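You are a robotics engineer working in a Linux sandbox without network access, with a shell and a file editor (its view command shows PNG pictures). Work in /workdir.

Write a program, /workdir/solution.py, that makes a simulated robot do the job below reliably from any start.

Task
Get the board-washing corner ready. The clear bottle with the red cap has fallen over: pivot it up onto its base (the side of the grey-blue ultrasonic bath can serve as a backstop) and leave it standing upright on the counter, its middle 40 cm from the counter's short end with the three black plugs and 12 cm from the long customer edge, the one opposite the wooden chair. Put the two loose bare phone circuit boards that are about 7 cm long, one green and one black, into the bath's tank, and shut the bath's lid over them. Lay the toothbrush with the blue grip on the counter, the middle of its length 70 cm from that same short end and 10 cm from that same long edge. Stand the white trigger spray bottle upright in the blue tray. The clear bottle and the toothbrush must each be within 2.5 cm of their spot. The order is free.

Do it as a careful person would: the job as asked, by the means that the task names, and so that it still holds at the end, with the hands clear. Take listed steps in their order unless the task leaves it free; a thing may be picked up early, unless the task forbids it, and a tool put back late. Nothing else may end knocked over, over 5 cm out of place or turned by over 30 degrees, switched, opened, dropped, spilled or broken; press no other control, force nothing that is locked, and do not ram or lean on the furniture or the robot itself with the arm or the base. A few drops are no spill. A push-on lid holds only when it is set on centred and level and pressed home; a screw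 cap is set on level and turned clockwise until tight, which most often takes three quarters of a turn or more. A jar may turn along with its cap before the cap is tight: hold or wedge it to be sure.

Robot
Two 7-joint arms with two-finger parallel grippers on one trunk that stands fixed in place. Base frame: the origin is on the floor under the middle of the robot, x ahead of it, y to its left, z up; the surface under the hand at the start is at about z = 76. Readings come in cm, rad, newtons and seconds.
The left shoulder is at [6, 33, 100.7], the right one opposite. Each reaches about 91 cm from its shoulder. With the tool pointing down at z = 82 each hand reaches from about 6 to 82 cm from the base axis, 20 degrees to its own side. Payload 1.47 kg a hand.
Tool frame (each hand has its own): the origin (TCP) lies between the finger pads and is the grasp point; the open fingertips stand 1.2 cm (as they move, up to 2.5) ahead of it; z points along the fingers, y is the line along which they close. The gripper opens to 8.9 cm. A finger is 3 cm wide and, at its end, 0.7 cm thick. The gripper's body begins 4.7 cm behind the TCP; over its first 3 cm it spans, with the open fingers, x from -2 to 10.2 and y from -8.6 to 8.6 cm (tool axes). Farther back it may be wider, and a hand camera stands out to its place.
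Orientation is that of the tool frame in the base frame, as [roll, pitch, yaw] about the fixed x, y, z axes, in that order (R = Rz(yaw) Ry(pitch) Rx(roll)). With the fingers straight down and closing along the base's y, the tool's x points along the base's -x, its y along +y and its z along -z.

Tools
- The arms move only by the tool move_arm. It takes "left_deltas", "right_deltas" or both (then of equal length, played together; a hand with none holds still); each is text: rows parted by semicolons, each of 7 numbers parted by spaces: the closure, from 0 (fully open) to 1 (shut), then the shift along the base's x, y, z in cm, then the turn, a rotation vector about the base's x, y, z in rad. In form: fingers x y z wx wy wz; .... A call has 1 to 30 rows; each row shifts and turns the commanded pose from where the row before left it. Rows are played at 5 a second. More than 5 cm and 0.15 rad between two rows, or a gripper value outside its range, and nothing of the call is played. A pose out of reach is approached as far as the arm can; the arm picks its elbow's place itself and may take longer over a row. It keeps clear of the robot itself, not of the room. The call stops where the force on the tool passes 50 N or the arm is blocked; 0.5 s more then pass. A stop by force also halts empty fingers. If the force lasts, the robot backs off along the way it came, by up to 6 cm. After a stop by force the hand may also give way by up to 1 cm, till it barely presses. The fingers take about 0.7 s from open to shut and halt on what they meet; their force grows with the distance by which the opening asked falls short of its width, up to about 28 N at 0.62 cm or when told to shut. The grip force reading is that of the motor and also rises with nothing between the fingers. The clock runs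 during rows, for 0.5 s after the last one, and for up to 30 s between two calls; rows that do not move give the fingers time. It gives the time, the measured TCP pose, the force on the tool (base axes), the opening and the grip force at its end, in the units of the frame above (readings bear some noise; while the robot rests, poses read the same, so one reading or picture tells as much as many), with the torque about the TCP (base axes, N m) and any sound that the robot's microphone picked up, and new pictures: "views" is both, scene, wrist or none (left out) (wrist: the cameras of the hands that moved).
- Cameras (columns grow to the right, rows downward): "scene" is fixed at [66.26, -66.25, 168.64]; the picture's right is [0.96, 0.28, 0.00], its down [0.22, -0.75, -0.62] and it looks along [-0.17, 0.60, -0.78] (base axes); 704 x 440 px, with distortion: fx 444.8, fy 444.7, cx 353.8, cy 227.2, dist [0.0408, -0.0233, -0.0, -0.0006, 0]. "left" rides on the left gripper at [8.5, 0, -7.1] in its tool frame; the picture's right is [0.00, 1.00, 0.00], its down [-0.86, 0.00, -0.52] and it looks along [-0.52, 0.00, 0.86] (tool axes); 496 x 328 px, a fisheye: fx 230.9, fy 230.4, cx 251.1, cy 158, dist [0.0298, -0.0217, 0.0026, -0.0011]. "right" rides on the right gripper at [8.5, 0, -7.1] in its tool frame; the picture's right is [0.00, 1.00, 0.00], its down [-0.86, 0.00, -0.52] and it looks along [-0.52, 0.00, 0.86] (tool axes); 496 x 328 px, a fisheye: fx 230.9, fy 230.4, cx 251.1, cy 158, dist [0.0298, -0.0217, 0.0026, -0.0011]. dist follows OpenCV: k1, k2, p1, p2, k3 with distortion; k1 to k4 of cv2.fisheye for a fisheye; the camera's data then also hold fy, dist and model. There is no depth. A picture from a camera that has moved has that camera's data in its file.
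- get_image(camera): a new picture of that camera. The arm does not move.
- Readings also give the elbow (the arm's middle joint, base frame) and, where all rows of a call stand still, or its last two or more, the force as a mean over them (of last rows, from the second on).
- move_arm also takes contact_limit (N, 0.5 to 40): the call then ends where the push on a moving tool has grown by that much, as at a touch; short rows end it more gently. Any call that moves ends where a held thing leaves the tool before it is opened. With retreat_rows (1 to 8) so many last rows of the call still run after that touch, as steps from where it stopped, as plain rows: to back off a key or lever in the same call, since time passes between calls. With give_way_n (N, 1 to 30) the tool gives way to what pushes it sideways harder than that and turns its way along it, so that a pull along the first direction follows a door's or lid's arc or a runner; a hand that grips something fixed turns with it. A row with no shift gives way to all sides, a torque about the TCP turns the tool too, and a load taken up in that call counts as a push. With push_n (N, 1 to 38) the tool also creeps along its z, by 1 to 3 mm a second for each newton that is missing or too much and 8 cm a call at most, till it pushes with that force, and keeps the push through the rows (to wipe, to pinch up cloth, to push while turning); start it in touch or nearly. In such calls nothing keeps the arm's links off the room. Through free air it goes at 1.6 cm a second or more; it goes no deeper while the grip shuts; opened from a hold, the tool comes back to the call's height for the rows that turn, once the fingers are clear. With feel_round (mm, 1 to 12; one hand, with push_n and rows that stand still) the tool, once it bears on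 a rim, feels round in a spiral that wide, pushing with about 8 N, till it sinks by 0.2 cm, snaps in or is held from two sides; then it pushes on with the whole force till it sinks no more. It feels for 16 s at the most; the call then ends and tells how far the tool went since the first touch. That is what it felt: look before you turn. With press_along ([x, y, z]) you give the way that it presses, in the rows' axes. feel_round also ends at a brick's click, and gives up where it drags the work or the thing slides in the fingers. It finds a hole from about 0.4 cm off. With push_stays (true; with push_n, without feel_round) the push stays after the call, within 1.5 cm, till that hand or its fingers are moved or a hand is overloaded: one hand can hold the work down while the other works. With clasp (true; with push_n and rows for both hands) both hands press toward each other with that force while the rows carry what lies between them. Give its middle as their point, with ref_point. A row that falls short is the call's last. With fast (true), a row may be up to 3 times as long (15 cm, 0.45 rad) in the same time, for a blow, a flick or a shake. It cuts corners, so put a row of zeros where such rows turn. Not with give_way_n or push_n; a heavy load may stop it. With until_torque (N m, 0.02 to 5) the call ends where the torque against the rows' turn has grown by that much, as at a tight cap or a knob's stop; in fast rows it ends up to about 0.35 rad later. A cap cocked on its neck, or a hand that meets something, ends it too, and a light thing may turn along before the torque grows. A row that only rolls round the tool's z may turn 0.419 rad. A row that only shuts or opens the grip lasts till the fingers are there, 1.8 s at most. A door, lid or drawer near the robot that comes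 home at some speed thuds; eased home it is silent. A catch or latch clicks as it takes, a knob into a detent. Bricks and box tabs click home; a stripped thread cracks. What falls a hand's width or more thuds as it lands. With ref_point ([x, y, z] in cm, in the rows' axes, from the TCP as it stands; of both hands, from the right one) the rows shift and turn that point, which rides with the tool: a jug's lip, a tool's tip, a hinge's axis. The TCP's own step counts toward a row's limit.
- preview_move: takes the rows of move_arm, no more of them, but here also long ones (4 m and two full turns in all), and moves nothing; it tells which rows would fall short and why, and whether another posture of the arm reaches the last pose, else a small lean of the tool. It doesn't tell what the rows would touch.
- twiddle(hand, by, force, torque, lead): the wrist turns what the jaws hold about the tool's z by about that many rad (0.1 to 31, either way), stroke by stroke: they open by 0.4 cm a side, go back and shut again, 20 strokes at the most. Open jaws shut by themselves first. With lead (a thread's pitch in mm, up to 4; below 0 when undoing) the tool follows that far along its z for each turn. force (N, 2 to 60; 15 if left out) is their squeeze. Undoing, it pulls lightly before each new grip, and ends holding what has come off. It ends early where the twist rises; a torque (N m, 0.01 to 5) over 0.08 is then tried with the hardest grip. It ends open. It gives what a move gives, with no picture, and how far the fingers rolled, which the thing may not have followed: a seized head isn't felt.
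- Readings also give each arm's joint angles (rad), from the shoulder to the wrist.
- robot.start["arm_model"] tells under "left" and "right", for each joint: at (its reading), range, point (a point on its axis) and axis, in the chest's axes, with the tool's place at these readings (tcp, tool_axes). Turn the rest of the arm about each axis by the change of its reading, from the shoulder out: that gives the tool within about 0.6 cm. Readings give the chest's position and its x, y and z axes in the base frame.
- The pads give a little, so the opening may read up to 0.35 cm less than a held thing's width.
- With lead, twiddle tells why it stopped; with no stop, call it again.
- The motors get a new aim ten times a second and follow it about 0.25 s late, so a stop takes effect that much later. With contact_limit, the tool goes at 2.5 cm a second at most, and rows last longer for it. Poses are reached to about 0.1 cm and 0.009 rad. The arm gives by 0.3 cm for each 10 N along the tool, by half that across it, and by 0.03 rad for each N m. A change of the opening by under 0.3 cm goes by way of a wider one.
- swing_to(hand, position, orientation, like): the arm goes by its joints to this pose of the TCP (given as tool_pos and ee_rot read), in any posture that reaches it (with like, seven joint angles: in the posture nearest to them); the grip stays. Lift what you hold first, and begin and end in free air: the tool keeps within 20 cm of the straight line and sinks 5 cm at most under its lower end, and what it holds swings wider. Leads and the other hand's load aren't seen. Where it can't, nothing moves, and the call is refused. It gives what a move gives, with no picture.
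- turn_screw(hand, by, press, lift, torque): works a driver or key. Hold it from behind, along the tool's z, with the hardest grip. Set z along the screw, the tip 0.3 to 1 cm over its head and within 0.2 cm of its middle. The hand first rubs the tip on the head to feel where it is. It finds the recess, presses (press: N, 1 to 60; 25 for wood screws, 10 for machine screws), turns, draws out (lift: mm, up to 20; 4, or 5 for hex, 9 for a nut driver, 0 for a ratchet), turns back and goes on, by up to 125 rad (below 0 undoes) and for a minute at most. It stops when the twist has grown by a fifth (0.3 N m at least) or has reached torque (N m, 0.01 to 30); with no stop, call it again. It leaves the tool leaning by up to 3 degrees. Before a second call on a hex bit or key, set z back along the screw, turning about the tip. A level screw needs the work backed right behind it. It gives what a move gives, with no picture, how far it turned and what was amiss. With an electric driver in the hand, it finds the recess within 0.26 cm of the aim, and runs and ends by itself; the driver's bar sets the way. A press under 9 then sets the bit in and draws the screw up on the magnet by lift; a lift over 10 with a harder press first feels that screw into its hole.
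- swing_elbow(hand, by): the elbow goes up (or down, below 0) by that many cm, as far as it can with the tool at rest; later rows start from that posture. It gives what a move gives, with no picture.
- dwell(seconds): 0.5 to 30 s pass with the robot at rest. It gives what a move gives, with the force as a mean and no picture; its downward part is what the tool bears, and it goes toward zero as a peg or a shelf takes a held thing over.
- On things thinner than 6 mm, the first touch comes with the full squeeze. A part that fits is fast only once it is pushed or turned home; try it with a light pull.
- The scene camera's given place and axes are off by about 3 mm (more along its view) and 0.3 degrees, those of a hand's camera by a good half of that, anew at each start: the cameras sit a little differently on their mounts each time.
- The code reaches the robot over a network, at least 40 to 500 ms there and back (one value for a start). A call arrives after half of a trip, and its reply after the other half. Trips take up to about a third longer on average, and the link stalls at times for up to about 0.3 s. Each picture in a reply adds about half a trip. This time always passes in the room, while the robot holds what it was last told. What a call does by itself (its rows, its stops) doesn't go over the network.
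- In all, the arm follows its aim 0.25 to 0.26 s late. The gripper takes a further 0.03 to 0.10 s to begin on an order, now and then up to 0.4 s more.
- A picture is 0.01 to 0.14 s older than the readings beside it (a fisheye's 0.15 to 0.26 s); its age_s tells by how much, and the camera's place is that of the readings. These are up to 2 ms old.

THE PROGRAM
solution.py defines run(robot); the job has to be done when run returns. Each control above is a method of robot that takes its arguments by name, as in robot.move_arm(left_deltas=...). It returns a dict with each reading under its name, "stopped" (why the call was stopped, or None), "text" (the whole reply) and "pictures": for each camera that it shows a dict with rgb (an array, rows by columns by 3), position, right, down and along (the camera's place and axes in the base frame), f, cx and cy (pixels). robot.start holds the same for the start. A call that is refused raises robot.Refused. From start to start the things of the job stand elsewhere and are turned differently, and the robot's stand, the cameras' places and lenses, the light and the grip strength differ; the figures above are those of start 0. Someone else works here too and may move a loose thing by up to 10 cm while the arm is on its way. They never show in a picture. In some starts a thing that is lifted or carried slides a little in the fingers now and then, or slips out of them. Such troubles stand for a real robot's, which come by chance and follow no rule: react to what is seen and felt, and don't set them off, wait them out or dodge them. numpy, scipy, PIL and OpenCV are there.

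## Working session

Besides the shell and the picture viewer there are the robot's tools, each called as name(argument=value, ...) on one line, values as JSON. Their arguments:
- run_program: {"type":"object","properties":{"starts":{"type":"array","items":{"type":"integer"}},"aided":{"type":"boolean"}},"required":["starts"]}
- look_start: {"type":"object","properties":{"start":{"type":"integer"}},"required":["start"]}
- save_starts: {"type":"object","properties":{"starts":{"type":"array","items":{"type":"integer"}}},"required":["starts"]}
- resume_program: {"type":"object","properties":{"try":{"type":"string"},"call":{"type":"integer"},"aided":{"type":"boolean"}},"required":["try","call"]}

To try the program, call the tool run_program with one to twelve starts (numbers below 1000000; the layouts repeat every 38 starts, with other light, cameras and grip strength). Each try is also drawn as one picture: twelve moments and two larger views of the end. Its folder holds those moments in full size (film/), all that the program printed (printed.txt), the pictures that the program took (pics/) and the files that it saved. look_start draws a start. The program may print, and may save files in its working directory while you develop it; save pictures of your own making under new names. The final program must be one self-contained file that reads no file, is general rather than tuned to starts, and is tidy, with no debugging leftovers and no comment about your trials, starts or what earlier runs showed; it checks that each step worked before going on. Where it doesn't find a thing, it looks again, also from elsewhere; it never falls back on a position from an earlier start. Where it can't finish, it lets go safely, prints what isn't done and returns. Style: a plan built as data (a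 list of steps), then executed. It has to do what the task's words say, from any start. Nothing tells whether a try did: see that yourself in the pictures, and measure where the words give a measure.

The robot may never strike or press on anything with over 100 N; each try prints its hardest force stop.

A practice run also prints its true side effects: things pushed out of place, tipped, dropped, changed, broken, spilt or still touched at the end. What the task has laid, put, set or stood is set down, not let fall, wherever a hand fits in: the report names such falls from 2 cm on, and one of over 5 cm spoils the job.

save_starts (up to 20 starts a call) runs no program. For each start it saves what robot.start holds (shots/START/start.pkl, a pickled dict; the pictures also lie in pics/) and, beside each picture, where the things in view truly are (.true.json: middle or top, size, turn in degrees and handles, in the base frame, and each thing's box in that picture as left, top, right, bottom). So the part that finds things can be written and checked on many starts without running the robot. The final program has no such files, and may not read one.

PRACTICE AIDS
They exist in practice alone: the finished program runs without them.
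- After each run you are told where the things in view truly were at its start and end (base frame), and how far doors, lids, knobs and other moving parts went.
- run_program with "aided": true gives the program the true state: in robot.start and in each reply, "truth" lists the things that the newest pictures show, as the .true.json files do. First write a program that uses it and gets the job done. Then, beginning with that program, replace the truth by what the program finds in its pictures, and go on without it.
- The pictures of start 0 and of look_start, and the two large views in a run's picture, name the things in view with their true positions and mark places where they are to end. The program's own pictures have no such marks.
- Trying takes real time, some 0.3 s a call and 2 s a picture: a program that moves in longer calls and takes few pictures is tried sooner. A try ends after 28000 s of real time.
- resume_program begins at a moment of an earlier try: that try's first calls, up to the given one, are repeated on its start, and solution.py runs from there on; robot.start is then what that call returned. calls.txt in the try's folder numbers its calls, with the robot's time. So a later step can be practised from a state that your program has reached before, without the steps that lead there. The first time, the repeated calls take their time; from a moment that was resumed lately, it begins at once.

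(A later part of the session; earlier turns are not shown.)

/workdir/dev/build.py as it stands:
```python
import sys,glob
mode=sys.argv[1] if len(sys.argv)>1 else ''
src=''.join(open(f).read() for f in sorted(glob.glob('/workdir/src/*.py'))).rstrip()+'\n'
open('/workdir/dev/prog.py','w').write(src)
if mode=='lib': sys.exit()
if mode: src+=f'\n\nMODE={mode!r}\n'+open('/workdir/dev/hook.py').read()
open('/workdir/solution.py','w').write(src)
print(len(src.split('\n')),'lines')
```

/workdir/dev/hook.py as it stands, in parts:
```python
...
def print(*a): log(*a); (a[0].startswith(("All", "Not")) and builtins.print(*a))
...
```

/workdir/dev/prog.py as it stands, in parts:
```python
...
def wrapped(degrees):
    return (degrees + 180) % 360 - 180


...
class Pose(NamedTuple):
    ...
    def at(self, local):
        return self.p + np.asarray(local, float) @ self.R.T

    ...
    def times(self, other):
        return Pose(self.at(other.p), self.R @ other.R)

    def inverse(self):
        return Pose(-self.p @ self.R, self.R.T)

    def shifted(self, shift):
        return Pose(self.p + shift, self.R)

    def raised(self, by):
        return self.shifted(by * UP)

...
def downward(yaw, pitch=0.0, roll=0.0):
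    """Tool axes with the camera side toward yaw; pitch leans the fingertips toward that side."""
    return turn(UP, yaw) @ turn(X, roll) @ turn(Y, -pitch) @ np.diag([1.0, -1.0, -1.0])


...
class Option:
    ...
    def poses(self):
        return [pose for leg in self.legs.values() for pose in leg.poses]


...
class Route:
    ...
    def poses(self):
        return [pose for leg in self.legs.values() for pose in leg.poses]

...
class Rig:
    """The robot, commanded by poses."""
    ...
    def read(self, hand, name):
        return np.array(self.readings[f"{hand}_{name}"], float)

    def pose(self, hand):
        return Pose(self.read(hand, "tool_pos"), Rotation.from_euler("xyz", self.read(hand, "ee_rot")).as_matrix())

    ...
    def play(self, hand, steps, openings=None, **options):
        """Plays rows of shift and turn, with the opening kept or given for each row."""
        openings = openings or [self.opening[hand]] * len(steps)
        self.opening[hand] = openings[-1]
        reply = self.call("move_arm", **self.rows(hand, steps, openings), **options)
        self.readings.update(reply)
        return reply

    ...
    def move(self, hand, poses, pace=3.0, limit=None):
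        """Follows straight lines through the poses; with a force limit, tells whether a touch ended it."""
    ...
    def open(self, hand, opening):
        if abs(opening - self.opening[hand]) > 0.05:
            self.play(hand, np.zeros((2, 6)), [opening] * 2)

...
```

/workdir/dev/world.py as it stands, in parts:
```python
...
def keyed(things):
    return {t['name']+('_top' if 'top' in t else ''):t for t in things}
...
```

resume_program(try="017_start165", call=149, aided=true)

```text
start 165: the program ran to its end; ended at 396 s after 7 calls; force stops 0; side effects: spirit spray is still touched; picture: runs/022_start165/film.png
truly, at the start (base frame, cm): bath fluid bottle middle [52.8, 19.9, 79.2], turned 90.0 degrees; customer side top [47.5, -28.0, 76.0], turned 90.0 degrees; corroded green phone board middle [41.3, 31.4, 76.1], turned -75.0 degrees; ultrasonic tank top [68.5, 20.0, 81.3], turned 90.0 degrees; corroded black phone board middle [55.8, 27.3, 76.1], turned 22.0 degrees; bath lid middle [62.2, 20.0, 91.7], turned to 100.0 degrees (shut 0.0, open 100.0); board brush middle [72.5, -15.0, 76.8], turned 82.0 degrees; alcohol spray middle [55.5, -60.1, 89.5], turned -88.0 degrees; blue parts tray top [56.3, -15.7, 76.3], turned 87.0 degrees; lid middle [43.6, 19.9, 79.1], turned 90.0 degrees; blue parts tray middle [56.3, -15.7, 76.8], turned 87.0 degrees; black phone battery middle [66.0, -12.5, 76.3], turned 86.0 degrees
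truly, at the end (base frame, cm): bath fluid bottle middle [47.2, 12.0, 85.9], turned 4.0 degrees; customer side top [47.5, -28.0, 76.0], turned 90.0 degrees; bath lid middle [69.0, 20.0, 86.3], turned to -0.0 degrees (shut 0.0, open 100.0); board brush middle [45.3, -18.1, 76.8], turned 81.0 degrees; alcohol spray middle [54.4, -15.5, 89.9], turned -97.0 degrees; blue parts tray top [56.1, -15.6, 76.3], turned 86.0 degrees; alcohol spray trigger middle [54.9, -11.9, 98.9], turned to -0.0 degrees (shut 0.0, open 20.0); blue parts tray middle [56.1, -15.6, 76.8], turned 86.0 degrees; black phone battery middle [66.0, -12.5, 76.3], turned 86.0 degrees; white phone battery middle [67.3, -20.0, 76.3], turned 99.0 degrees; blue phone battery middle [66.5, -2.5, 76.3], turned 104.0 degrees; solder reel middle [71.8, -27.5, 77.5], turned 90.0 degrees; lid middle [47.2, 12.0, 95.0], turned 4.0 degrees; dead camera module middle [66.1, -33.9, 76.7], turned -180.0 degrees; steel tweezers middle [76.3, -9.8, 76.4], turned 76.0 degrees; tweezer leg middle [76.7, -10.1, 76.4], turned to -0.0 degrees (shut 0.0, open 3.0)
truly, parts that move: bath lid turns from 0 (shut) to 100 (open) degrees: 100 at the start, -0 to 100 on the way, -0 at the end; alcohol spray trigger turns from 0 (shut) to 20 (open) degrees: -0 at the start, -0 to -0 on the way, -0 at the end; tweezer leg turns from 0 (shut) to 3 (open) degrees: -0 at the start, -0 to -0 on the way, -0 at the end
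384.3 [55.81, -15.79, 99.49] F [-0.9, -0.4, -5.1] T [0.02, 0.0, -0.01] w 3.29 28.0 [{'centre': [55.8, -15.6, 89.9], 'size': [11.1, 5.8, 27.0], 'yaw': -96.0, 'tilt': 1, 'foot_top_z': [76.4, 103.4]}, {'centre': [56.3, -15.7, 76.8], 'size': [16.0, 10.0, 1.6], 'yaw': 87.0, 'tilt': 0, 'foot_top_z': [76.0, 77.6]}]
385.8 [55.82, -15.8, 99.49] F [0.3, 0.6, -6.2] T [0.03, -0.01, 0.0] w 3.29 8.8 [{'centre': [55.8, -15.6, 89.9], 'size': [11.1, 5.8, 27.0], 'yaw': -96.0, 'tilt': 1, 'foot_top_z': [76.4, 103.4]}, {'centre': [56.3, -15.7, 76.8], 'size': [16.0, 10.0, 1.6], 'yaw': 87.0, 'tilt': 0, 'foot_top_z': [76.0, 77.6]}]
387.6 [55.83, -15.79, 99.54] F [-0.4, -0.5, 0.0] T [0.02, 0.02, 0.02] w 3.55 0.3 [{'centre': [55.5, -15.6, 89.9], 'size': [11.1, 5.8, 27.0], 'yaw': -97.0, 'tilt': 2, 'foot_top_z': [76.3, 103.5]}, {'centre': [56.3, -15.7, 76.8], 'size': [16.0, 10.0, 1.6], 'yaw': 87.0, 'tilt': 0, 'foot_top_z': [76.0, 77.6]}]
389.1 [55.81, -15.78, 99.42] F [-0.3, 0.5, -2.3] T [0.0, -0.03, -0.02] w 4.15 0.1 [{'centre': [55.3, -15.6, 89.9], 'size': [11.1, 5.8, 27.0], 'yaw': -97.0, 'tilt': 1, 'foot_top_z': [76.4, 103.4]}, {'centre': [56.3, -15.7, 76.8], 'size': [16.0, 10.0, 1.6], 'yaw': 87.0, 'tilt': 0, 'foot_top_z': [76.0, 77.6]}]
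390.6 [55.84, -15.79, 99.28] F [0.2, 0.0, -6.1] T [-0.02, -0.15, -0.02] w 4.94 0.0 [{'centre': [55.0, -15.6, 89.9], 'size': [11.1, 5.8, 27.0], 'yaw': -97.0, 'tilt': 0, 'foot_top_z': [76.4, 103.4]}, {'centre': [56.3, -15.7, 76.8], 'size': [16.0, 10.0, 1.6], 'yaw': 87.0, 'tilt': 0, 'foot_top_z': [76.0, 77.6]}]
392.9 [55.87, -15.8, 99.06] F [0.2, -0.3, -5.7] T [-0.04, -0.19, -0.01] w 6.32 0.1 [{'centre': [54.4, -15.5, 89.9], 'size': [11.1, 5.8, 27.0], 'yaw': -97.0, 'tilt': 0, 'foot_top_z': [76.4, 103.4]}, {'centre': [56.2, -15.7, 76.8], 'size': [16.0, 10.0, 1.6], 'yaw': 87.0, 'tilt': 0, 'foot_top_z': [76.0, 77.6]}]
394.4 [55.87, -15.79, 99.07] F [0.4, -0.9, -7.2] T [-0.03, -0.2, -0.01] w 6.32 0.1 [{'centre': [54.4, -15.5, 89.9], 'size': [11.1, 5.8, 27.0], 'yaw': -97.0, 'tilt': 0, 'foot_top_z': [76.4, 103.4]}, {'centre': [56.2, -15.7, 76.8], 'size': [16.0, 10.0, 1.6], 'yaw': 86.0, 'tilt': 0, 'foot_top_z': [76.0, 77.6]}]
395.9 [55.87, -15.79, 99.08] F [-0.1, -0.5, -7.0] T [0.02, -0.19, -0.01] w 6.32 0.1 [{'centre': [54.4, -15.5, 89.9], 'size': [11.1, 5.8, 27.0], 'yaw': -97.0, 'tilt': 0, 'foot_top_z': [76.4, 103.4]}, {'centre': [56.1, -15.6, 76.8], 'size': [16.0, 10.0, 1.6], 'yaw': 86.0, 'tilt': 0, 'foot_top_z': [76.0, 77.6]}]
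```

```bash
cd /workdir; cat dev/world.py; cat > solution.py <<'E'
import sys; sys.path.insert(0,'/workdir/dev')
import numpy as np, prog as P, world
from prog import *
def run(robot):
    import pickle
    s0=pickle.load(open('/workdir/shots/13/start.pkl','rb'))
    robot.start.setdefault('arm_model', s0['arm_model'])
    rig=Rig(robot); h='right'; rig.opening[h]=6.4
    def truth():
        r=rig.play(h,np.zeros((2,6)),views='scene')
        T=world.keyed(r['truth']); t=[x for x in r['truth'] if x['name']=='alcohol spray'][0]
        return world.poses(P,T)['sprayer'], t, r
    rng=np.random.default_rng(1)
    sp,t,r=truth()
    for z,ask in [(23,1.65)]*5+[(23,2.9)]*4+[(23.8,1.65)]*4+[(24.6,1.65)]*3:
        e=rng.uniform(-1,1,4)*(0.35,0.25,0.15,6)
        goal=Pose(sp.at((e[0],e[1],z+e[2])),downward(sp.yaw+180+e[3]))
        rig.move(h,[goal],1.0)
        rig.play(h,np.zeros((6,6)),[5,4,3.3,ask,ask,ask])
        w,f=rig.read(h,'grip_width'),rig.read(h,'grip_force')
        up=rig.pose(h).raised(1.5)
        rig.move(h,[up,up.shifted(3*Y),up],1.0)
        load=rig.load(h)
        rig.move(h,[goal.raised(0.6)],1.0); rig.move(h,[goal.raised(-1.5)],0.25,3.5)
        before,_,_=truth()
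        rig.open(h,6.4)
        sp,t,r=truth()
        print(z,ask,np.round(e,2),'w',w,'f',f,'load %.1f'%load,'moved',np.round(sp.p-before.p,1)[:2],'tilt',t['tilt'],'F',r['right_mean force'],'T',r['right_torque'])
        if t['tilt']>10: return
        if abs(r['right_mean force'][2])>1.0:
            rig.move(h,[rig.pose(h).raised(5)],1.0); sp,t,r=truth(); print('   raised',t['centre'],t['tilt'],r['right_mean force'])
            if t['tilt']>10: return
E
python3 dev/build.py lib
```

```text
"""truth -> poses"""
import json,pickle,numpy as np
NAMES={'corroded green phone board':'green board','corroded black phone board':'black board','board brush':'brush','alcohol spray':'sprayer','blue parts tray':'tray','bath fluid bottle':'bottle'}
def keyed(things):
    return {t['name']+('_top' if 'top' in t else ''):t for t in things}
def start_truth(s):
    T={}
    for c in ('scene','left','right'):
        T.update(keyed(json.load(open(f'/workdir/shots/{s}/pics/000_{c}.true.json'))['things']))
    return T
def poses(P,T):
    W={}
    if 'customer side_top' in T:
        t=T['customer side_top']; yaw=P.wrapped(t['yaw']-90)
        if abs(yaw)>90: yaw=P.wrapped(yaw+180)
        W['counter']=P.level(P.level(t['top'],yaw).at((-12.5,80,0)),yaw)
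    if 'ultrasonic tank_top' in T:
        t=T['ultrasonic tank_top']; yaw=P.wrapped(t['yaw']-90)
        if abs(yaw)>90: yaw=P.wrapped(yaw+180)
        W['bath']=P.level(t['top'],yaw)
    elif 'counter' in W: W['bath']=P.level(W['counter'].at((33.5,-32,0)),W['counter'].yaw)
    for k,n in NAMES.items():
        if k not in T: continue
        t=T[k]; c=np.array(t['centre'],float); pose=P.level(c,t['yaw'])
        if n=='sprayer':
            pose=P.level(pose.at((.45,0,0)),t['yaw'])
            if t['tilt']>15: continue
        if 'board' in n:
            if c[2]>78: pose=pose.raised(c[2]-76.15)
            if t['tilt']>90: pose=P.Pose(pose.p,pose.R@P.turn(P.X,180))
        if n=='bottle':
            if t['tilt']<20: pose=P.level(T['lid']['centre'] if 'lid' in T and T['lid']['centre'][2]>90 else c,0)
            elif 'lid' in T:
                cap=np.array(T['lid']['centre'],float); a=P.unit(cap-c); R=P.turn(P.UP,P.heading(a))@P.turn(P.Y,90-np.degrees(np.arcsin(a[2])))
                pose=P.Pose(cap-a*P.CAP_HEIGHT,R)
            else: continue
        W[n]=pose
    return W
```

resume_program(try="017_start165", call=136, aided=true)

```text
start 165: the program ran to its end; ended at 594 s after 145 calls; force stops 0; side effects: none; picture: runs/023_start165/film.png
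truly, at the start (base frame, cm): bath fluid bottle middle [52.8, 19.9, 79.2], turned 90.0 degrees; customer side top [47.5, -28.0, 76.0], turned 90.0 degrees; corroded green phone board middle [41.3, 31.4, 76.1], turned -75.0 degrees; ultrasonic tank top [68.5, 20.0, 81.3], turned 90.0 degrees; corroded black phone board middle [55.8, 27.3, 76.1], turned 22.0 degrees; bath lid middle [62.2, 20.0, 91.7], turned to 100.0 degrees (shut 0.0, open 100.0); board brush middle [72.5, -15.0, 76.8], turned 82.0 degrees; alcohol spray middle [55.5, -60.1, 89.5], turned -88.0 degrees; blue parts tray top [56.3, -15.7, 76.3], turned 87.0 degrees; lid middle [43.6, 19.9, 79.1], turned 90.0 degrees; blue parts tray middle [56.3, -15.7, 76.8], turned 87.0 degrees; black phone battery middle [66.0, -12.5, 76.3], turned 86.0 degrees
truly, at the end (base frame, cm): bath fluid bottle middle [47.2, 12.0, 85.9], turned 4.0 degrees; customer side top [47.5, -28.0, 76.0], turned 90.0 degrees; corroded green phone board middle [68.3, 20.0, 81.5], turned -89.0 degrees; corroded black phone board middle [69.0, 19.8, 81.8], turned -85.0 degrees; bath lid middle [69.0, 20.0, 86.3], turned to -0.0 degrees (shut 0.0, open 100.0); board brush middle [45.3, -18.1, 76.8], turned 81.0 degrees; alcohol spray middle [56.1, -60.9, 89.5], turned -90.0 degrees; blue parts tray top [56.3, -15.7, 76.3], turned 87.0 degrees; alcohol spray trigger middle [56.1, -57.2, 98.5], turned to -0.0 degrees (shut 0.0, open 20.0); grey tip box middle [73.6, -60.1, 77.3], turned 90.0 degrees; yellow iron card middle [76.1, -58.9, 78.7], its own corners [[79.9, -67.3, 78.7], [79.8, -50.3, 78.6], [72.3, -50.4, 78.7], [72.4, -67.4, 78.7]], 100% lying open; glue carton middle [79.5, -56.6, 77.9], turned 71.0 degrees; teal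 backing sheet middle [77.7, -46.7, 78.0], its own corners [[83.1, -51.2, 77.9], [84.6, -45.8, 77.9], [72.3, -42.3, 77.9], [70.8, -47.6, 77.9]], 100% lying open; small battery box middle [75.0, -45.1, 76.5], turned 74.0 degrees; blue phone middle [77.6, -46.4, 77.5], turned 74.0 degrees; black lead plug middle [76.5, -76.1, 76.3], turned -113.0 degrees
truly, parts that move: bath lid turns from 0 (shut) to 100 (open) degrees: 100 at the start, -0 to 100 on the way, -0 at the end; alcohol spray trigger turns from 0 (shut) to 20 (open) degrees: -0 at the start, -0 to -0 on the way, -0 at the end; bath start key slides from 0 (shut) to 2 (open) mm: -0 at the start, -0 to -0 on the way, -0 at the end; warmer key slides from 0 (shut) to 2 (open) mm: -0 at the start, -0 to -0 on the way, -0 at the end; tweezer leg turns from 0 (shut) to 3 (open) degrees: -0 at the start, -0 to -0 on the way, -0 at the end
23 1.65 [ 0.01  0.23 -0.11  5.38] w 3.28 f 27.5 load 8.0 moved [-0.2 -0.1] tilt 0 F [0.05, -0.21, 0.15] T [-0.01, -0.01, 0.0]
23 1.65 [-0.13 -0.04  0.1  -1.09] w 3.31 f 27.7 load 8.0 moved [0.  0.1] tilt 0 F [-0.07, -0.14, -0.09] T [0.03, 0.05, -0.04]
23 1.65 [ 0.03 -0.24  0.08  0.46] w 3.27 f 27.2 load 8.1 moved [0.1 0. ] tilt 0 F [0.03, -0.1, 0.05] T [0.0, 0.01, 0.01]
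23 1.65 [-0.12  0.14 -0.06 -0.56] w 3.28 f 27.0 load 8.0 moved [-0.4 -0. ] tilt 0 F [0.03, 0.12, 0.1] T [0.01, 0.02, 0.0]
23 1.65 [-0.26 -0.05 -0.09 -2.85] w 3.28 f 28.2 load 7.9 moved [0. 0.] tilt 0 F [0.03, 0.16, -0.01] T [0.02, -0.02, 0.05]
23 2.9 [ 0.18 -0.11 -0.    5.77] w 3.29 f 11.0 load 7.7 moved [0. 0.] tilt 0 F [-0.2, -0.09, -0.36] T [-0.01, 0.05, 0.03]
23 2.9 [ 0.32  0.11  0.01 -2.68] w 3.25 f 10.5 load 8.2 moved [ 0.  -0.1] tilt 0 F [-0.23, 0.18, -0.26] T [0.0, 0.02, 0.01]
23 2.9 [-0.24  0.23  0.   -4.61] w 3.26 f 10.2 load 7.8 moved [-0.1  0. ] tilt 0 F [-0.1, -0.03, 0.01] T [0.04, 0.01, -0.02]
23 2.9 [0.09 0.14 0.03 5.01] w 3.28 f 10.9 load 7.6 moved [0.1 0. ] tilt 0 F [0.04, 0.05, 0.27] T [-0.01, 0.04, 0.0]
23.8 1.65 [-0.32  0.01 -0.01 -5.25] w 3.27 f 27.9 load 7.8 moved [0. 0.] tilt 0 F [-0.22, 0.12, -0.07] T [-0.01, -0.02, 0.01]
23.8 1.65 [ 0.1   0.18  0.03 -2.88] w 3.31 f 27.9 load -2.4 moved [-0.1  0.1] tilt 0 F [0.07, 0.15, 0.15] T [0.0, 0.0, -0.02]
23.8 1.65 [0.24 0.   0.   3.04] w 3.25 f 27.0 load 8.1 moved [0. 0.] tilt 0 F [-0.03, 0.37, 0.26] T [0.01, 0.01, -0.04]
23.8 1.65 [-0.25  0.16  0.05  3.45] w 3.27 f 27.2 load -2.4 moved [0.  0.1] tilt 0 F [0.13, 0.2, -0.15] T [-0.01, -0.03, 0.0]
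24.6 1.65 [-0.22  0.15 -0.09 -5.02] w 3.28 f 28.0 load 7.8 moved [ 0.  -0.1] tilt 0 F [-0.2, -0.02, -0.18] T [0.02, -0.02, 0.01]
24.6 1.65 [ 0.25  0.18  0.11 -0.34] w 3.31 f 27.1 load 7.8 moved [-0.1 -0.1] tilt 0 F [0.14, 0.23, -0.05] T [-0.05, 0.0, 0.01]
24.6 1.65 [-0.16 -0.25  0.04  2.64] w 3.29 f 27.6 load 7.8 moved [0.3 0. ] tilt 0 F [-0.16, 0.04, 0.05] T [0.02, 0.0, 0.01]
```

```bash
cd /workdir; cat > solution.py <<'E'
import sys; sys.path.insert(0,'/workdir/dev')
import numpy as np, prog as P, world
from prog import *
def run(robot):
    import pickle
    s0=pickle.load(open('/workdir/shots/13/start.pkl','rb'))
    robot.start.setdefault('arm_model', s0['arm_model'])
    rig=Rig(robot); h='right'; rig.opening[h]=1.65
    def truth(v='scene'):
        r=rig.play(h,np.zeros((2,6)),views=v)
        T=world.keyed(r['truth']); t=[x for x in r['truth'] if x['name']=='alcohol spray'][0]
        return world.poses(P,T)['sprayer'], t, r
    sp,t,r=truth(); goal=rig.pose(h); rel=sp.inverse().times(goal)
    print('rel',rel.p,wrapped(rel.yaw-180),r['right_grip_width'])
    for k in range(8):
        if k:
            goal=sp.times(rel); rig.move(h,[goal],1.0)
            rig.play(h,np.zeros((6,6)),[5.2,4,2.85,1.65,1.65,1.65])
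            up=rig.pose(h).raised(0.9)
            rig.move(h,[up],1.0); load=rig.load(h)
            rig.move(h,[up.shifted(25*Y),up.shifted(25*Y).raised(2.1),up.raised(2.1)],2.0,5.7)
            print('   load',load,rig.load(h))
            rig.move(h,[goal.raised(0.6)],1.0,3.5) or rig.move(h,[goal.raised(-1.5)],0.25,3.5)
        before,t0,_=truth()
        rig.open(h,6.4)
        sp,t,r=truth()
        print(k,'z %.2f'%rig.pose(h).p[2],'moved',np.round(sp.p-before.p,1)[:2],'tilt',t0['tilt'],t['tilt'],'F',r['right_mean force'],'T',r['right_torque'])
        if t['tilt']>10: return
        if abs(r['right_mean force'][2])>1.0:
            for dz in (-0.3,-0.3,-0.3):
                rig.move(h,[rig.pose(h).raised(dz)],0.3); sp,t,r=truth(); print('   lowered',t['centre'],t['tilt'],r['right_mean force'],r['right_torque'])
            rig.move(h,[rig.pose(h).raised(2)],1.0); sp,t,r=truth(); print('   raised',t['centre'],t['tilt'],r['right_mean force'])
            if t['tilt']>10: return
E
```

```text
(no output)
```

resume_program(try="017_start165", call=138, aided=true)

```text
start 165: the program ran to its end; ended at 557 s after 77 calls; force stops 0; side effects: none; picture: runs/024_start165/film.png
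truly, at the start (base frame, cm): bath fluid bottle middle [52.8, 19.9, 79.2], turned 90.0 degrees; customer side top [47.5, -28.0, 76.0], turned 90.0 degrees; corroded green phone board middle [41.3, 31.4, 76.1], turned -75.0 degrees; ultrasonic tank top [68.5, 20.0, 81.3], turned 90.0 degrees; corroded black phone board middle [55.8, 27.3, 76.1], turned 22.0 degrees; bath lid middle [62.2, 20.0, 91.7], turned to 100.0 degrees (shut 0.0, open 100.0); board brush middle [72.5, -15.0, 76.8], turned 82.0 degrees; alcohol spray middle [55.5, -60.1, 89.5], turned -88.0 degrees; blue parts tray top [56.3, -15.7, 76.3], turned 87.0 degrees; lid middle [43.6, 19.9, 79.1], turned 90.0 degrees; blue parts tray middle [56.3, -15.7, 76.8], turned 87.0 degrees; black phone battery middle [66.0, -12.5, 76.3], turned 86.0 degrees
truly, at the end (base frame, cm): bath fluid bottle middle [47.2, 12.0, 85.9], turned 4.0 degrees; customer side top [47.5, -28.0, 76.0], turned 90.0 degrees; bath lid middle [69.0, 20.0, 86.3], turned to -0.0 degrees (shut 0.0, open 100.0); board brush middle [45.3, -18.1, 76.8], turned 81.0 degrees; alcohol spray middle [55.8, -51.3, 89.5], turned -98.0 degrees; blue parts tray top [56.3, -15.7, 76.3], turned 87.0 degrees; alcohol spray trigger middle [56.4, -47.6, 98.5], turned to -0.0 degrees (shut 0.0, open 20.0); dead sim holder middle [65.2, -36.4, 76.5], turned -60.0 degrees; steel scrap dish middle [66.5, -35.5, 77.1], turned 90.0 degrees; dead vibration motor middle [68.1, -35.9, 76.5], turned 60.0 degrees; dead camera module middle [66.1, -33.9, 76.7], turned -180.0 degrees; grey tip box middle [73.6, -60.1, 77.3], turned 90.0 degrees; yellow iron card middle [76.1, -58.9, 78.7], its own corners [[79.9, -67.3, 78.7], [79.8, -50.3, 78.6], [72.3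, -50.4, 78.7], [72.4, -67.4, 78.7]], 100% lying open; small battery box middle [75.0, -45.1, 76.5], turned 74.0 degrees; teal backing sheet middle [77.7, -46.7, 78.0], its own corners [[83.1, -51.2, 77.9], [84.6, -45.8, 77.9], [72.3, -42.3, 77.9], [70.8, -47.6, 77.9]], 100% lying open; blue phone middle [77.6, -46.4, 77.5], turned 74.0 degrees
truly, parts that move: bath lid turns from 0 (shut) to 100 (open) degrees: 100 at the start, -0 to 100 on the way, -0 at the end; alcohol spray trigger turns from 0 (shut) to 20 (open) degrees: -0 at the start, -0 to -0 on the way, -0 at the end
rel [-0.16877459  0.03020377 23.04      ] 2.5380361965858356 3.28
0 z 99.04 moved [0. 0.] tilt 0 0 F [0.08, -0.41, -0.06] T [-0.02, 0.0, 0.0]
   load 8.15 8.43
1 z 99.06 moved [-1.2 -0.1] tilt 0 0 F [0.01, -0.13, -0.17] T [-0.02, 0.0, 0.0]
   load 7.94 -2.13
2 z 101.91 moved [-0.3  0. ] tilt 1 0 F [-0.29, 0.38, -0.09] T [-0.02, -0.01, 0.0]
   load 7.82 7.8
3 z 99.08 moved [-0.2  0. ] tilt 0 0 F [-0.03, -0.04, 0.35] T [-0.01, -0.01, -0.03]
   load 7.76 6.55
4 z 100.54 moved [0.4 0.1] tilt 2 0 F [-0.02, 0.03, 0.08] T [-0.01, -0.02, 0.01]
   load -2.47 4.59
5 z 100.41 moved [ 0.3 -0.9] tilt 4 0 F [0.24, -0.07, -0.23] T [0.03, 0.0, 0.02]
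   load 7.99 7.92
6 z 98.96 moved [0.1 0. ] tilt 0 0 F [-0.15, 0.02, -0.24] T [-0.02, 0.02, -0.02]
   load 8.03 5.31
7 z 100.44 moved [ 0.  -0.5] tilt 2 0 F [-0.3, 0.2, 0.05] T [-0.04, -0.01, 0.0]
```

```bash
cd /workdir; cat src/50_vision.py; cat dev/sub.py
```

```text
# -------------------------------------------------------------------------------------- vision
# A thing is found by drawing its coloured parts as a camera would see them, and sliding and turning
# that drawing over the picture, both laid flat onto a level plane at the height of those parts.

IN, OUT, ANY = 1, 2, 3                      # a part has the colour, lacks it, or tells nothing


def ramp(values, low, high):
    return np.clip((values - low) / (high - low), 0, 1)


class Tones:
    """Of each pixel of a flattened picture: lightness, and red and blue as logarithms against green."""

    def __init__(self, rgb, pitch):
        red, green, blue = np.log(np.maximum(rgb, 0) + 0.04).transpose(2, 0, 1)
        self.red, self.blue, self.light, self.pitch = red - green, blue - green, rgb.mean(2), pitch
        self.green = -(self.red + self.blue) / 2

    def square(self, size):
        return np.ones((int(size / self.pitch) | 1,) * 2, np.uint8)

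    def against(self, operation, size):
        """Lightness relative to the surroundings, with dark or bright things under that size taken out."""
        return self.light / (cv2.morphologyEx(self.light, operation, self.square(size)) + 1e-3)

    def dark(self, full, none, size=8):
        return ramp(self.against(cv2.MORPH_CLOSE, size), none, full)

    def bright(self, full, none):
        return ramp(self.against(cv2.MORPH_OPEN, 1.5), none, full)

    def pale(self):
        """Where nothing dark or coloured is near."""
        return cv2.erode(ramp(np.hypot(self.red, self.blue), 0.16, 0.08) * ramp(self.light, 0.35, 0.5), self.square(1))

    def on_blue(self):
        return cv2.morphologyEx(ramp(self.blue, 0.12, 0.24), cv2.MORPH_CLOSE, self.square(1.5))

    def corroded(self):
        """Where a greenish spot is near."""
        spots = cv2.GaussianBlur(-self.red - 2 * np.maximum(self.blue, 0), (0, 0), 0.2 / self.pitch)
        return ramp(cv2.dilate(spots, self.square(7)), 0.05, 0.09)


COLOURS = {
    "worktop": lambda t: ramp(t.light - 3 * np.maximum(t.blue, 0), 0.45, 0.8),
    "slate": lambda t: ramp(t.blue - t.red, 0.08, 0.18) * ramp(t.red, -0.04, -0.09) * ramp(t.blue, 0, 0.04),
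    "not slate": lambda t: 1 - COLOURS["slate"](t),
    "red": lambda t: ramp(t.red, 0.25, 0.55) * ramp(np.abs(t.blue), 0.35, 0.2),
    "blue": lambda t: ramp(t.blue, 0.12, 0.24) * ramp(t.red, 0.05, -0.05),
    "violet": lambda t: COLOURS["blue"](t) * ramp(t.red + 0.85 * t.blue, -0.02, 0.04),
    "teal": lambda t: ramp(t.red, -0.1, -0.32) * ramp(np.abs(t.blue), 0.2, 0.12),
    "green": lambda t: ramp(t.green, 0.03, 0.1) * ramp(t.blue, 0.02, -0.02),
    "black": lambda t: t.dark(0.48, 0.8) * ramp(np.hypot(t.red, t.blue), 0.22, 0.12) * (0.6 + 0.4 * t.corroded()),
    "dark": lambda t: t.dark(0.5, 0.85),
    "dim": lambda t: t.dark(0.62, 0.88),
    "glass": lambda t: ramp(t.red, -0.015, -0.05) * ramp(t.red, -0.16, -0.11) * ramp(t.blue, 0.09, 0.05),
    "speck": lambda t: t.dark(0.85, 1.0, 3) * t.pale(),
    "ridge": lambda t: np.maximum(t.bright(1.1, 1.0) * t.pale(), t.bright(1.5, 1.3) * t.on_blue()),
}


def box(low, high):
    return np.array(list(product(*zip(low, high))), float)


def drum(*rings):
    """Points on circles round the z axis, each given by its height and radius."""
    return np.array([(radius * np.cos(angle), radius * np.sin(angle), z)
                     for z, radius in rings for angle in np.radians(np.arange(0, 360, 20))])


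class Look(NamedTuple):
    """How a thing shows when it rests in one way."""
    rest: Pose                              # the thing's pose where its anchor is at the origin and its yaw zero
    height: float                           # of the anchor, the middle of its most striking part
    size: float                             # of that part
    reach: float                            # of the drawing round the anchor
    pitch: float                            # of the drawing's pixels
    ring: float                             # width of the surroundings that should lack the colour
    layers: tuple                           # weight, colour, and parts in the order of painting
    needs: float                            # the least quality of a fit
    turns: range = range(0, 360, 15)
    depth: float = 45                       # from the customer edge, within which it is first looked for
    rival: tuple = ()                       # layers of a like thing, which must not fit better


def at_rest(x=0.0, y=0.0, z=0.0, axes=np.eye(3)):
    return Pose(np.array([x, y, z], float), axes)


def board_layers(colour, shade):
    """An L-shaped plate whose two shields may gleam."""
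    shields = [(ANY, box((-2.9, -0.7, 0.1), (-0.6, 1.4, 0.1))), (ANY, box((2.3, -1.5, 0.1), (3.3, 0.1, 0.1)))]
    main, tab = box((-3.6, -2.2, 0.1), (1.9, 2.2, 0.1)), box((1.9, -2.2, 0.1), (3.6, 0.6, 0.1))
    plate = [(IN, main), (IN, tab), *shields]
    return (0.55, colour, plate), (0.25, shade, plate), (0.2, shade, [(IN, tab), (ANY, main), *shields])


def board_looks(layers, rival):
    return [Look(at_rest(axes=turn(X, roll)), 0.1, 5, 5.5, 0.08, 0.8, layers, needs, depth=28, rival=rival)
            for roll, needs in ((0, 0.54), (180, 0.61))]


def brush_layers(way):
    """Grip, neck and bristles; with way -1, the head is at the wrong end of the grip."""
    def part(start, end, width, low, high):
        return box((way * start - 3.5, -width / 2, low), (way * end - 3.5, width / 2, high))

    return ((0.7, "violet", [(IN, part(-3.5, 3.5, 1.2, 0.5, 1.0))]),
            (0.15, "ridge", [(ANY, part(3.5, 11.5, 0.6, 0.7, 0.7)), (IN, part(6.3, 9.7, 0.5, 0.7, 0.7))]),
            (0.15, "speck", [(IN, part(10.3, 12.8, 1.0, 0.8, 1.6))]))


def counter_layers():
    """The white top ends at the customer edge, and at the short end as far as the socket board."""
    everything = (ANY, box((-20, -99, 0), (99, 20, 0)))
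    yield 0.5, "worktop", [everything, (OUT, box((-5, -75, 0), (0, 0, 0))), (IN, box((0, -75, 0), (4, 0, 0)))]
    yield 0.5, "worktop", [everything, (OUT, box((0, 0, 0), (22, 8, 0))), (IN, box((0, -6, 0), (22, 0, 0)))]


def bath_layers():
    """The housing, the tank's mouth, and the display and key; the open lid may hide some of each."""
    body, desk = box((-5.2, -7.8, 0.5), (5.2, 7.8, 9.8)), box((-5.1, -13.3, 0.5), (5.1, -7.8, 7))
    mouth = box((-3.85, -6.5, 9.8), (3.85, 6.5, 9.8))
    display, key = box((-3.5, -12.4, 7), (-1.7, -8.9, 7)), box((1.9, -11.4, 7), (3.3, -10, 7))
    lid = (ANY, lid_pose(at_rest(), LID_OPEN).at(box((0, -8, 0), (10.6, 8, 1))))
    yield 0.35, "slate", [(IN, desk), (ANY, display), (ANY, key), (IN, body), (ANY, mouth), lid]
    yield 0.4, "not slate", [(IN, mouth), lid]
    yield 0.25, "not slate", [(IN, display), (IN, key), (OUT, body)]


def sprayer_layers():
    """Collar, trigger and nozzle each count for themselves; the white head hides parts of them."""
    collar, trigger = drum((20.7, 1.55), (23, 1.55)) - 0.25 * X, box((-4.55, -0.5, 20.2), (-4.05, 0.5, 24))
    nozzle, nozzle_top = (box((-6, -0.8, z), (-4.75, 0.8, 26.65)) for z in (25.3, 26.65))
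    head = [(OUT, box((-4.6, -1.3, 24), (2.6, 1.3, 26.9))), (OUT, box((-2, -1.3, 23.5), (3.5, 1.3, 25)))]
    body = (ANY, box((-5.2, -3, 1), (5.2, 3, 10)))
    yield 0.4, "teal", [body, (ANY, trigger), (IN, collar), *head]
    yield 0.2, "teal", [body, (ANY, collar), (IN, trigger), (ANY, nozzle), *head]
    yield 0.4, "teal", [(ANY, trigger), (IN, nozzle), *head, (IN, nozzle_top)]


GREEN_PLATE, BLACK_PLATE = board_layers("green", "dim"), board_layers("black", "dark")
CAP = [(IN, drum((17.5, 1.7), (20.2, 1.7)))]
SHOULDER = [(ANY, drum((0, 3.3), (10.6, 3.3))), (IN, drum((10.6, 3.3), (11.7, 3.2), (16.6, 1.4))), (ANY, CAP[0][1])]
LOOKS = {
    "counter": [Look(at_rest(-13, 35), 0, 0, 50, 0.2, 8, tuple(counter_layers()), 0.65, range(-66, 67, 6))],
    "bath": [Look(at_rest(), 9.8, 16, 17, 0.1, 1.0, tuple(bath_layers()), 0.65)],
    "bottle": [Look(at_rest(-18.75, 0, 3.2, turn(Y, 90)), 3.2, 3.2, 12, 0.1, 0.8,
                    ((0.65, "red", CAP), (0.35, "glass", SHOULDER)), 0.52, range(0, 360, 10)),
               Look(at_rest(), 18.75, 3.4, 5, 0.06, 0.7, ((1, "red", CAP),), 0.66, range(1))],
    "tray": [Look(at_rest(), 1, 11, 12, 0.15, 1, ((1, "blue", [(IN, box((-7.9, -4.9, 0.3), (7.9, 4.9, 1.6)))]),),
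                  0.7, range(0, 180, 10))],
    "brush": [Look(at_rest(3.5), 0.7, 2.5, 14.5, 0.1, 0.6, brush_layers(1), 0.5, range(0, 360, 10),
                   rival=brush_layers(-1))],
    "sprayer": [Look(at_rest(), 22, 3, 11, 0.08, 0.6, tuple(sprayer_layers()), 0.55, depth=30)],
    "green board": board_looks(GREEN_PLATE, BLACK_PLATE),
    "black board": board_looks(BLACK_PLATE, GREEN_PLATE),
}


def balanced(rgb):
    """Scales a picture so that the counter's white becomes 1; burnt-out pixels stay without colour."""
    light = rgb.mean(2) + 1
    white = np.percentile(light, 88)
    sound = np.where(rgb.max(2) < 250, light, 0)
    bright = sound >= min(0.85 * white, np.percentile(sound, 96))
    cast = np.median((rgb[bright] + 1) / light[bright, None], axis=0)
    return (np.minimum(rgb / cast, 255 / cast.max()) / white).astype(np.float32)


class View:
    """A picture, balanced to the white of the counter, and the camera that took it."""

    def __init__(self, picture, robot_spheres):
        self.origin = np.array(picture["position"], float)
        self.axes = np.array([picture["right"], picture["down"], picture["along"]], float)
        self.focal = np.array([picture["f"], picture.get("fy", picture["f"])])
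        self.centre = np.array([picture["cx"], picture["cy"]])
        self.dist, self.fisheye = picture["dist"], picture["model"] == "fisheye"
        rgb = np.asarray(picture["rgb"], np.float32)
        self.clear = np.zeros(rgb.shape[:2], np.uint8)
        cv2.circle(self.clear, self.centre.astype(int).tolist(), int(1.12 * self.focal[0]), 1, -1)
        ranges = np.linalg.norm(robot_spheres[:, :3] - self.origin, axis=1)
        for pixel, radius, distance in zip(self.project(robot_spheres[:, :3]), robot_spheres[:, 3], ranges):
            if distance > radius + 4:
                cv2.circle(self.clear, pixel.astype(int).tolist(), int(self.focal[0] * (radius + 0.45) / distance), 0, -1)
        self.rgb = balanced(rgb)

    def project(self, points):
        """Pixels of the points; those that the lens can't take in lie far outside the picture."""
        local = (points - self.origin) @ self.axes.T
        off_axis = np.hypot(local[..., 0], local[..., 1]) + 1e-9
        angle = np.arctan2(off_axis, local[..., 2])
        radius = angle if self.fisheye else np.tan(np.minimum(angle, 1.0))
        radius = radius * np.polyval([*(self.dist[::-1] if self.fisheye else self.dist[1::-1]), 1], radius ** 2)
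        return self.centre + self.focal * local[..., :2] * (np.where(angle < 1.3, radius, 9) / off_axis)[..., None]


class Patch:
    """What a view shows of a level square round a point, as if seen from straight above."""

    def __init__(self, view, middle, reach, pitch, hiders):
        self.eye, self.middle, self.pitch, self.half = view.origin, middle, pitch, int(reach / pitch)
        ticks = np.arange(-self.half, self.half + 1) * pitch
        pixels = view.project(middle + ticks[:, None] * X + ticks[:, None, None] * Y).astype(np.float32)
        self.tones = Tones(cv2.remap(view.rgb, pixels, None, cv2.INTER_LINEAR, None, cv2.BORDER_REPLICATE), pitch)
        self.clear = cv2.remap(view.clear, pixels, None, cv2.INTER_NEAREST)
        for corners in hiders:
            if corners[:, 2].max() > middle[2] + 0.5 and corners[:, 2].min() < self.eye[2] - 3:
                self.paint(self.clear, np.clip(corners, [-999, -999, middle[2]], 999), 0, middle)
        self.signs = cache(self.sign)

    def sign(self, colour):
        """Up to 0.5 where a pixel has the colour, down to -0.5 where it lacks it, and 0 where it is hidden."""
        signs = ((COLOURS[colour](self.tones) - 0.5) * self.clear).astype(np.float32)
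        return cv2.GaussianBlur(signs, (0, 0), 0.14 / self.pitch)

    def paint(self, canvas, corners, value, middle):
        """Fills the outline that the corners have from the camera, on a square canvas round the middle."""
        sight = corners - self.eye
        flat = self.eye + sight * ((middle[2] - self.eye[2]) / np.minimum(sight[:, 2:], -3))
        pixels = (flat - middle)[:, :2] / self.pitch + len(canvas) // 2
        cv2.fillConvexPoly(canvas, cv2.convexHull(np.round(pixels * 16).astype(np.int32)), value, cv2.LINE_8, 4)

    def stencils(self, look, anchor):
        """For each layer its weight, its colour, and which pixels round the anchor should have and lack it."""
        pose, side = anchor.times(look.rest), 2 * int(look.reach / self.pitch) + 1
        brush = cv2.getStructuringElement(cv2.MORPH_ELLIPSE, (2 * round(look.ring / self.pitch) + 1,) * 2)
        for weight, colour, parts in look.layers:
            canvas = np.zeros((side, side), np.uint8)
            for role, corners in parts:
                self.paint(canvas, pose.at(corners), role, anchor.p + look.height * UP)
            inside = (canvas == IN).astype(np.uint8)
            around = cv2.dilate(inside, brush) * ((canvas == 0) | (canvas == OUT))
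            if inside.any() and around.any():
                shown = min(1, inside.sum() * self.pitch ** 2 / 1.2)
                yield weight * shown, colour, *(mask / np.float32(mask.sum()) for mask in (inside, around))

    def match(self, look, yaw):
        """Slides the drawing over the patch; returns the best score and the anchor's pose for it."""
        scores = np.zeros((2 * (self.half - int(look.reach / self.pitch)) + 1,) * 2)
        for weight, colour, inside, around in self.stencils(look, level(self.middle, yaw)):
            scores += weight * cv2.matchTemplate(self.signs(colour), inside - around, cv2.TM_CCORR)
        row, column = np.array(np.unravel_index(scores.argmax(), scores.shape)) - len(scores) // 2
        return float(scores.max()), level(self.middle + self.pitch * (column * X + row * Y), yaw)

    def judge(self, look, anchor):
        """How well the parts in clear view stand out from their surroundings, and their share of the drawing."""
        column, row = np.round((anchor.p - self.middle)[:2] / self.pitch).astype(int) + self.half
        half = int(look.reach / self.pitch)
        window = np.s_[row - half:row + half + 1, column - half:column + half + 1]
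        total, share = 0.0, 1e-6
        for weight, colour, inside, around in self.stencils(look, anchor):
            seen, surroundings = (np.sum(self.clear[window] * mask) + 1e-6 for mask in (inside, around))
            part = weight * min(seen, 2 * surroundings) * (seen > 0.02)
            total += part * np.sum(self.signs(colour)[window] * (inside / seen - around / surroundings))
            share += part
        return total / share, share


class Sighting(NamedTuple):
    pose: Pose
    margin: float                           # by which the fit of what is in clear view beats the look's needs
    share: float                            # of the drawing in clear view
    doubt: float                            # how far off the pose may be


def fit(look, view, hiders, seed, slack, yaws):
    """The best fit of a look with its anchor near the seed, first roughly and then finely."""
    def patch(point, slack, pitch):
        return Patch(view, level(point).p + look.height * UP, look.reach + slack, pitch, hiders)

    def ranked(patch, yaws):
        return sorted((patch.match(look, yaw) for yaw in yaws), key=itemgetter(0), reverse=True)

    def refined(yaw):
        best = fine.match(look, yaw)
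        for step in look.turns.step / np.array([2, 4, 8, 16]):
            best = max(best, *ranked(fine, (best[1].yaw - step, best[1].yaw + step)), key=itemgetter(0))
        return best

    if view.origin[2] < TOP + look.height + 8:
        return None
    rough = patch(seed, slack, 3 * look.pitch)
    if rough.clear.mean() < 0.05:
        return None
    leads = ranked(rough, yaws)[:3]
    fine = patch(leads[0][1].p, 12 * look.pitch, look.pitch)
    anchor = ranked(fine, [lead.yaw for _, lead in leads])[0][1]
    if len(yaws) > 1:
        anchor = max(map(refined, both_ways(anchor.yaw) if look.rival else [anchor.yaw]), key=itemgetter(0))[1]
    quality, share = fine.judge(look, anchor)
    needs = max(look.needs, np.prod(fine.judge(look._replace(layers=look.rival), anchor)) / share + 0.02)
    sight = view.origin - fine.middle
    return Sighting(anchor.times(look.rest), quality - needs, share, 0.2 + 0.012 * (sight @ sight) / sight[2] / share)


def seeds(look, view, hiders, counter, allowed):
    """Allowed places where the look's first colour stands out at about its size."""
    middle = counter.at((25, -70, look.height))
    if view.origin[2] < middle[2] + 8:
        return
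    patch = Patch(view, middle, 80, 0.4, hiders)
    ticks = np.arange(-patch.half, patch.half + 1) * patch.pitch
    places = middle + ticks[:, None] * X + ticks[:, None, None] * Y
    colour = (patch.signs(look.layers[0][1]) + 0.5) * patch.clear * (counter.local(places)[..., 0] > 0)
    narrow, wide = (cv2.GaussianBlur(colour, (0, 0), factor * look.size / patch.pitch) for factor in (0.3, 0.7))
    contrast = (narrow - wide) * allowed(places)
    for _ in range(4):
        row, column = np.unravel_index(contrast.argmax(), contrast.shape)
        if contrast[row, column] > 0.06:
            yield places[row, column]
        cv2.circle(contrast, (int(column), int(row)), int(0.8 * look.size / patch.pitch), 0, -1)


def hiders_of(name, things):
    """Corners of the boxes that may hide the thing."""
    own = {name, "counter", "clutter", "robot", *{"bath": ["lid"], "brush": ["tray"]}.get(name, [])}
    return [pose.at(box(middle - half - radius, middle + half + radius))
            for other, pose in things.items() if other not in own for middle, half, radius in SHAPES[other]]


def surest(sightings):
    """Of the convincing sightings that agree with the best one, that with the least doubt."""
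    good = [seen for seen in sightings if seen and seen.margin > 0 and seen.share > 0.6 and seen.doubt < 3]
    best = max(good, key=lambda seen: seen.margin * seen.share ** 2 / (1 + seen.doubt), default=None)
    return min((seen for seen in good if seen.pose.near(best.pose, 3, 20)), key=attrgetter("doubt"), default=None)


def look_of(name, pose):
    """The look of a thing that rests in this pose, and the pose of that look's anchor."""
    anchors = [(look, pose.times(look.rest.inverse())) for look in LOOKS[name]]
    return max(anchors, key=lambda entry: entry[1].R[2, 2])


def track(name, views, things, doubt):
    """Looks for a thing round its last pose, which stands if it agrees with a view that is less sure.

    Returns a sighting or None, and whether that place is in view at all.
    """
    last, hiders = things[name], hiders_of(name, things)
    usual, anchor = look_of(name, last)
    glimpses = [fit(usual, view, hiders, anchor.p, 0.6, [anchor.yaw]) for view in views]
    glimpses = [seen for seen in glimpses if seen and seen.share > 0.3 and seen.doubt < 2.5]
    if not glimpses:
        return None, False

    def agrees(seen):
        return seen.margin > 0 and seen.pose.near(last, 0.6 * (doubt + seen.doubt), 180 if len(usual.turns) == 1 else 20)

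    glimpse, kept = min(glimpses, key=attrgetter("doubt")), Sighting(last, 0, 0, doubt)
    if agrees(glimpse) and glimpse.doubt > 1.1 * doubt:
        return kept, True
    looks = [look for look in LOOKS[name] if look.height == usual.height]
    sighting = surest(fit(look, view, hiders, anchor.p, 3, look.turns) for look in looks for view in views)
    if sighting and not (sighting.doubt > 1.1 * doubt and (agrees(sighting) or agrees(glimpse))):
        return sighting, True
    return kept if sighting or agrees(glimpse) else None, True


def detect(name, views, things):
    """Looks for a thing on the part of the counter where it belongs, and near its last pose."""
    counter, hiders = things["counter"], hiders_of(name, things)

    def allowed(look, places):
        x, y, _ = np.moveaxis(counter.local(places), -1, 0)
        return (x < look.depth) & (y < 0) | (apart(places, things[name].p) < 13 if name in things else False)

    def credible(seen):
        """From afar, a standing bottle's cap looks like that of one lying farther off."""
        toppled = name in things and abs(things[name].R[2, 2]) > 0.9 > abs(seen.pose.R[2, 2])
        return allowed(LOOKS[name][0], seen.pose.p) and not (toppled and (seen.doubt > 1.3 or seen.margin < 0.06))

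    found = [fit(look, view, hiders, seed, look.size / 2 + 1, look.turns) for look in LOOKS[name] for view in views
             for seed in seeds(look, view, hiders, counter, partial(allowed, look))]
    return surest(seen for seen in found if seen and credible(seen))


def find_counter(views):
    look = LOOKS["counter"][0]
    return surest(fit(look, view, [], 50 * X, 45, look.turns) for view in views)


def uppermost_in_tank(views, things):
    """The board that lies on top in the tank, as a hand's camera shows it, or None."""
    hiders, scores = hiders_of("", {part: things[part] for part in ("bath", "lid")}), {None: 0.28}
    for name, view in product(BOARDS, [view for view in views if view.fisheye]):
        looks = [look._replace(height=TANK_FLOOR + 0.3, rest=look.rest.raised(TANK_FLOOR), needs=0, rival=())
                 for look in LOOKS[name]]
        fits = [fit(look, view, hiders, things["bath"].p, 3.5, look.turns) for look in looks]
        scores[name] = max((seen.margin * seen.share for seen in fits if seen), default=0)
    return max(scores, key=scores.get)
def sub(p,*pairs):
    s=open(p).read()
    for a,b in pairs:
        assert s.count(a)==1,(p,a,s.count(a))
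        s=s.replace(a,b)
    open(p,'w').write(s)
```

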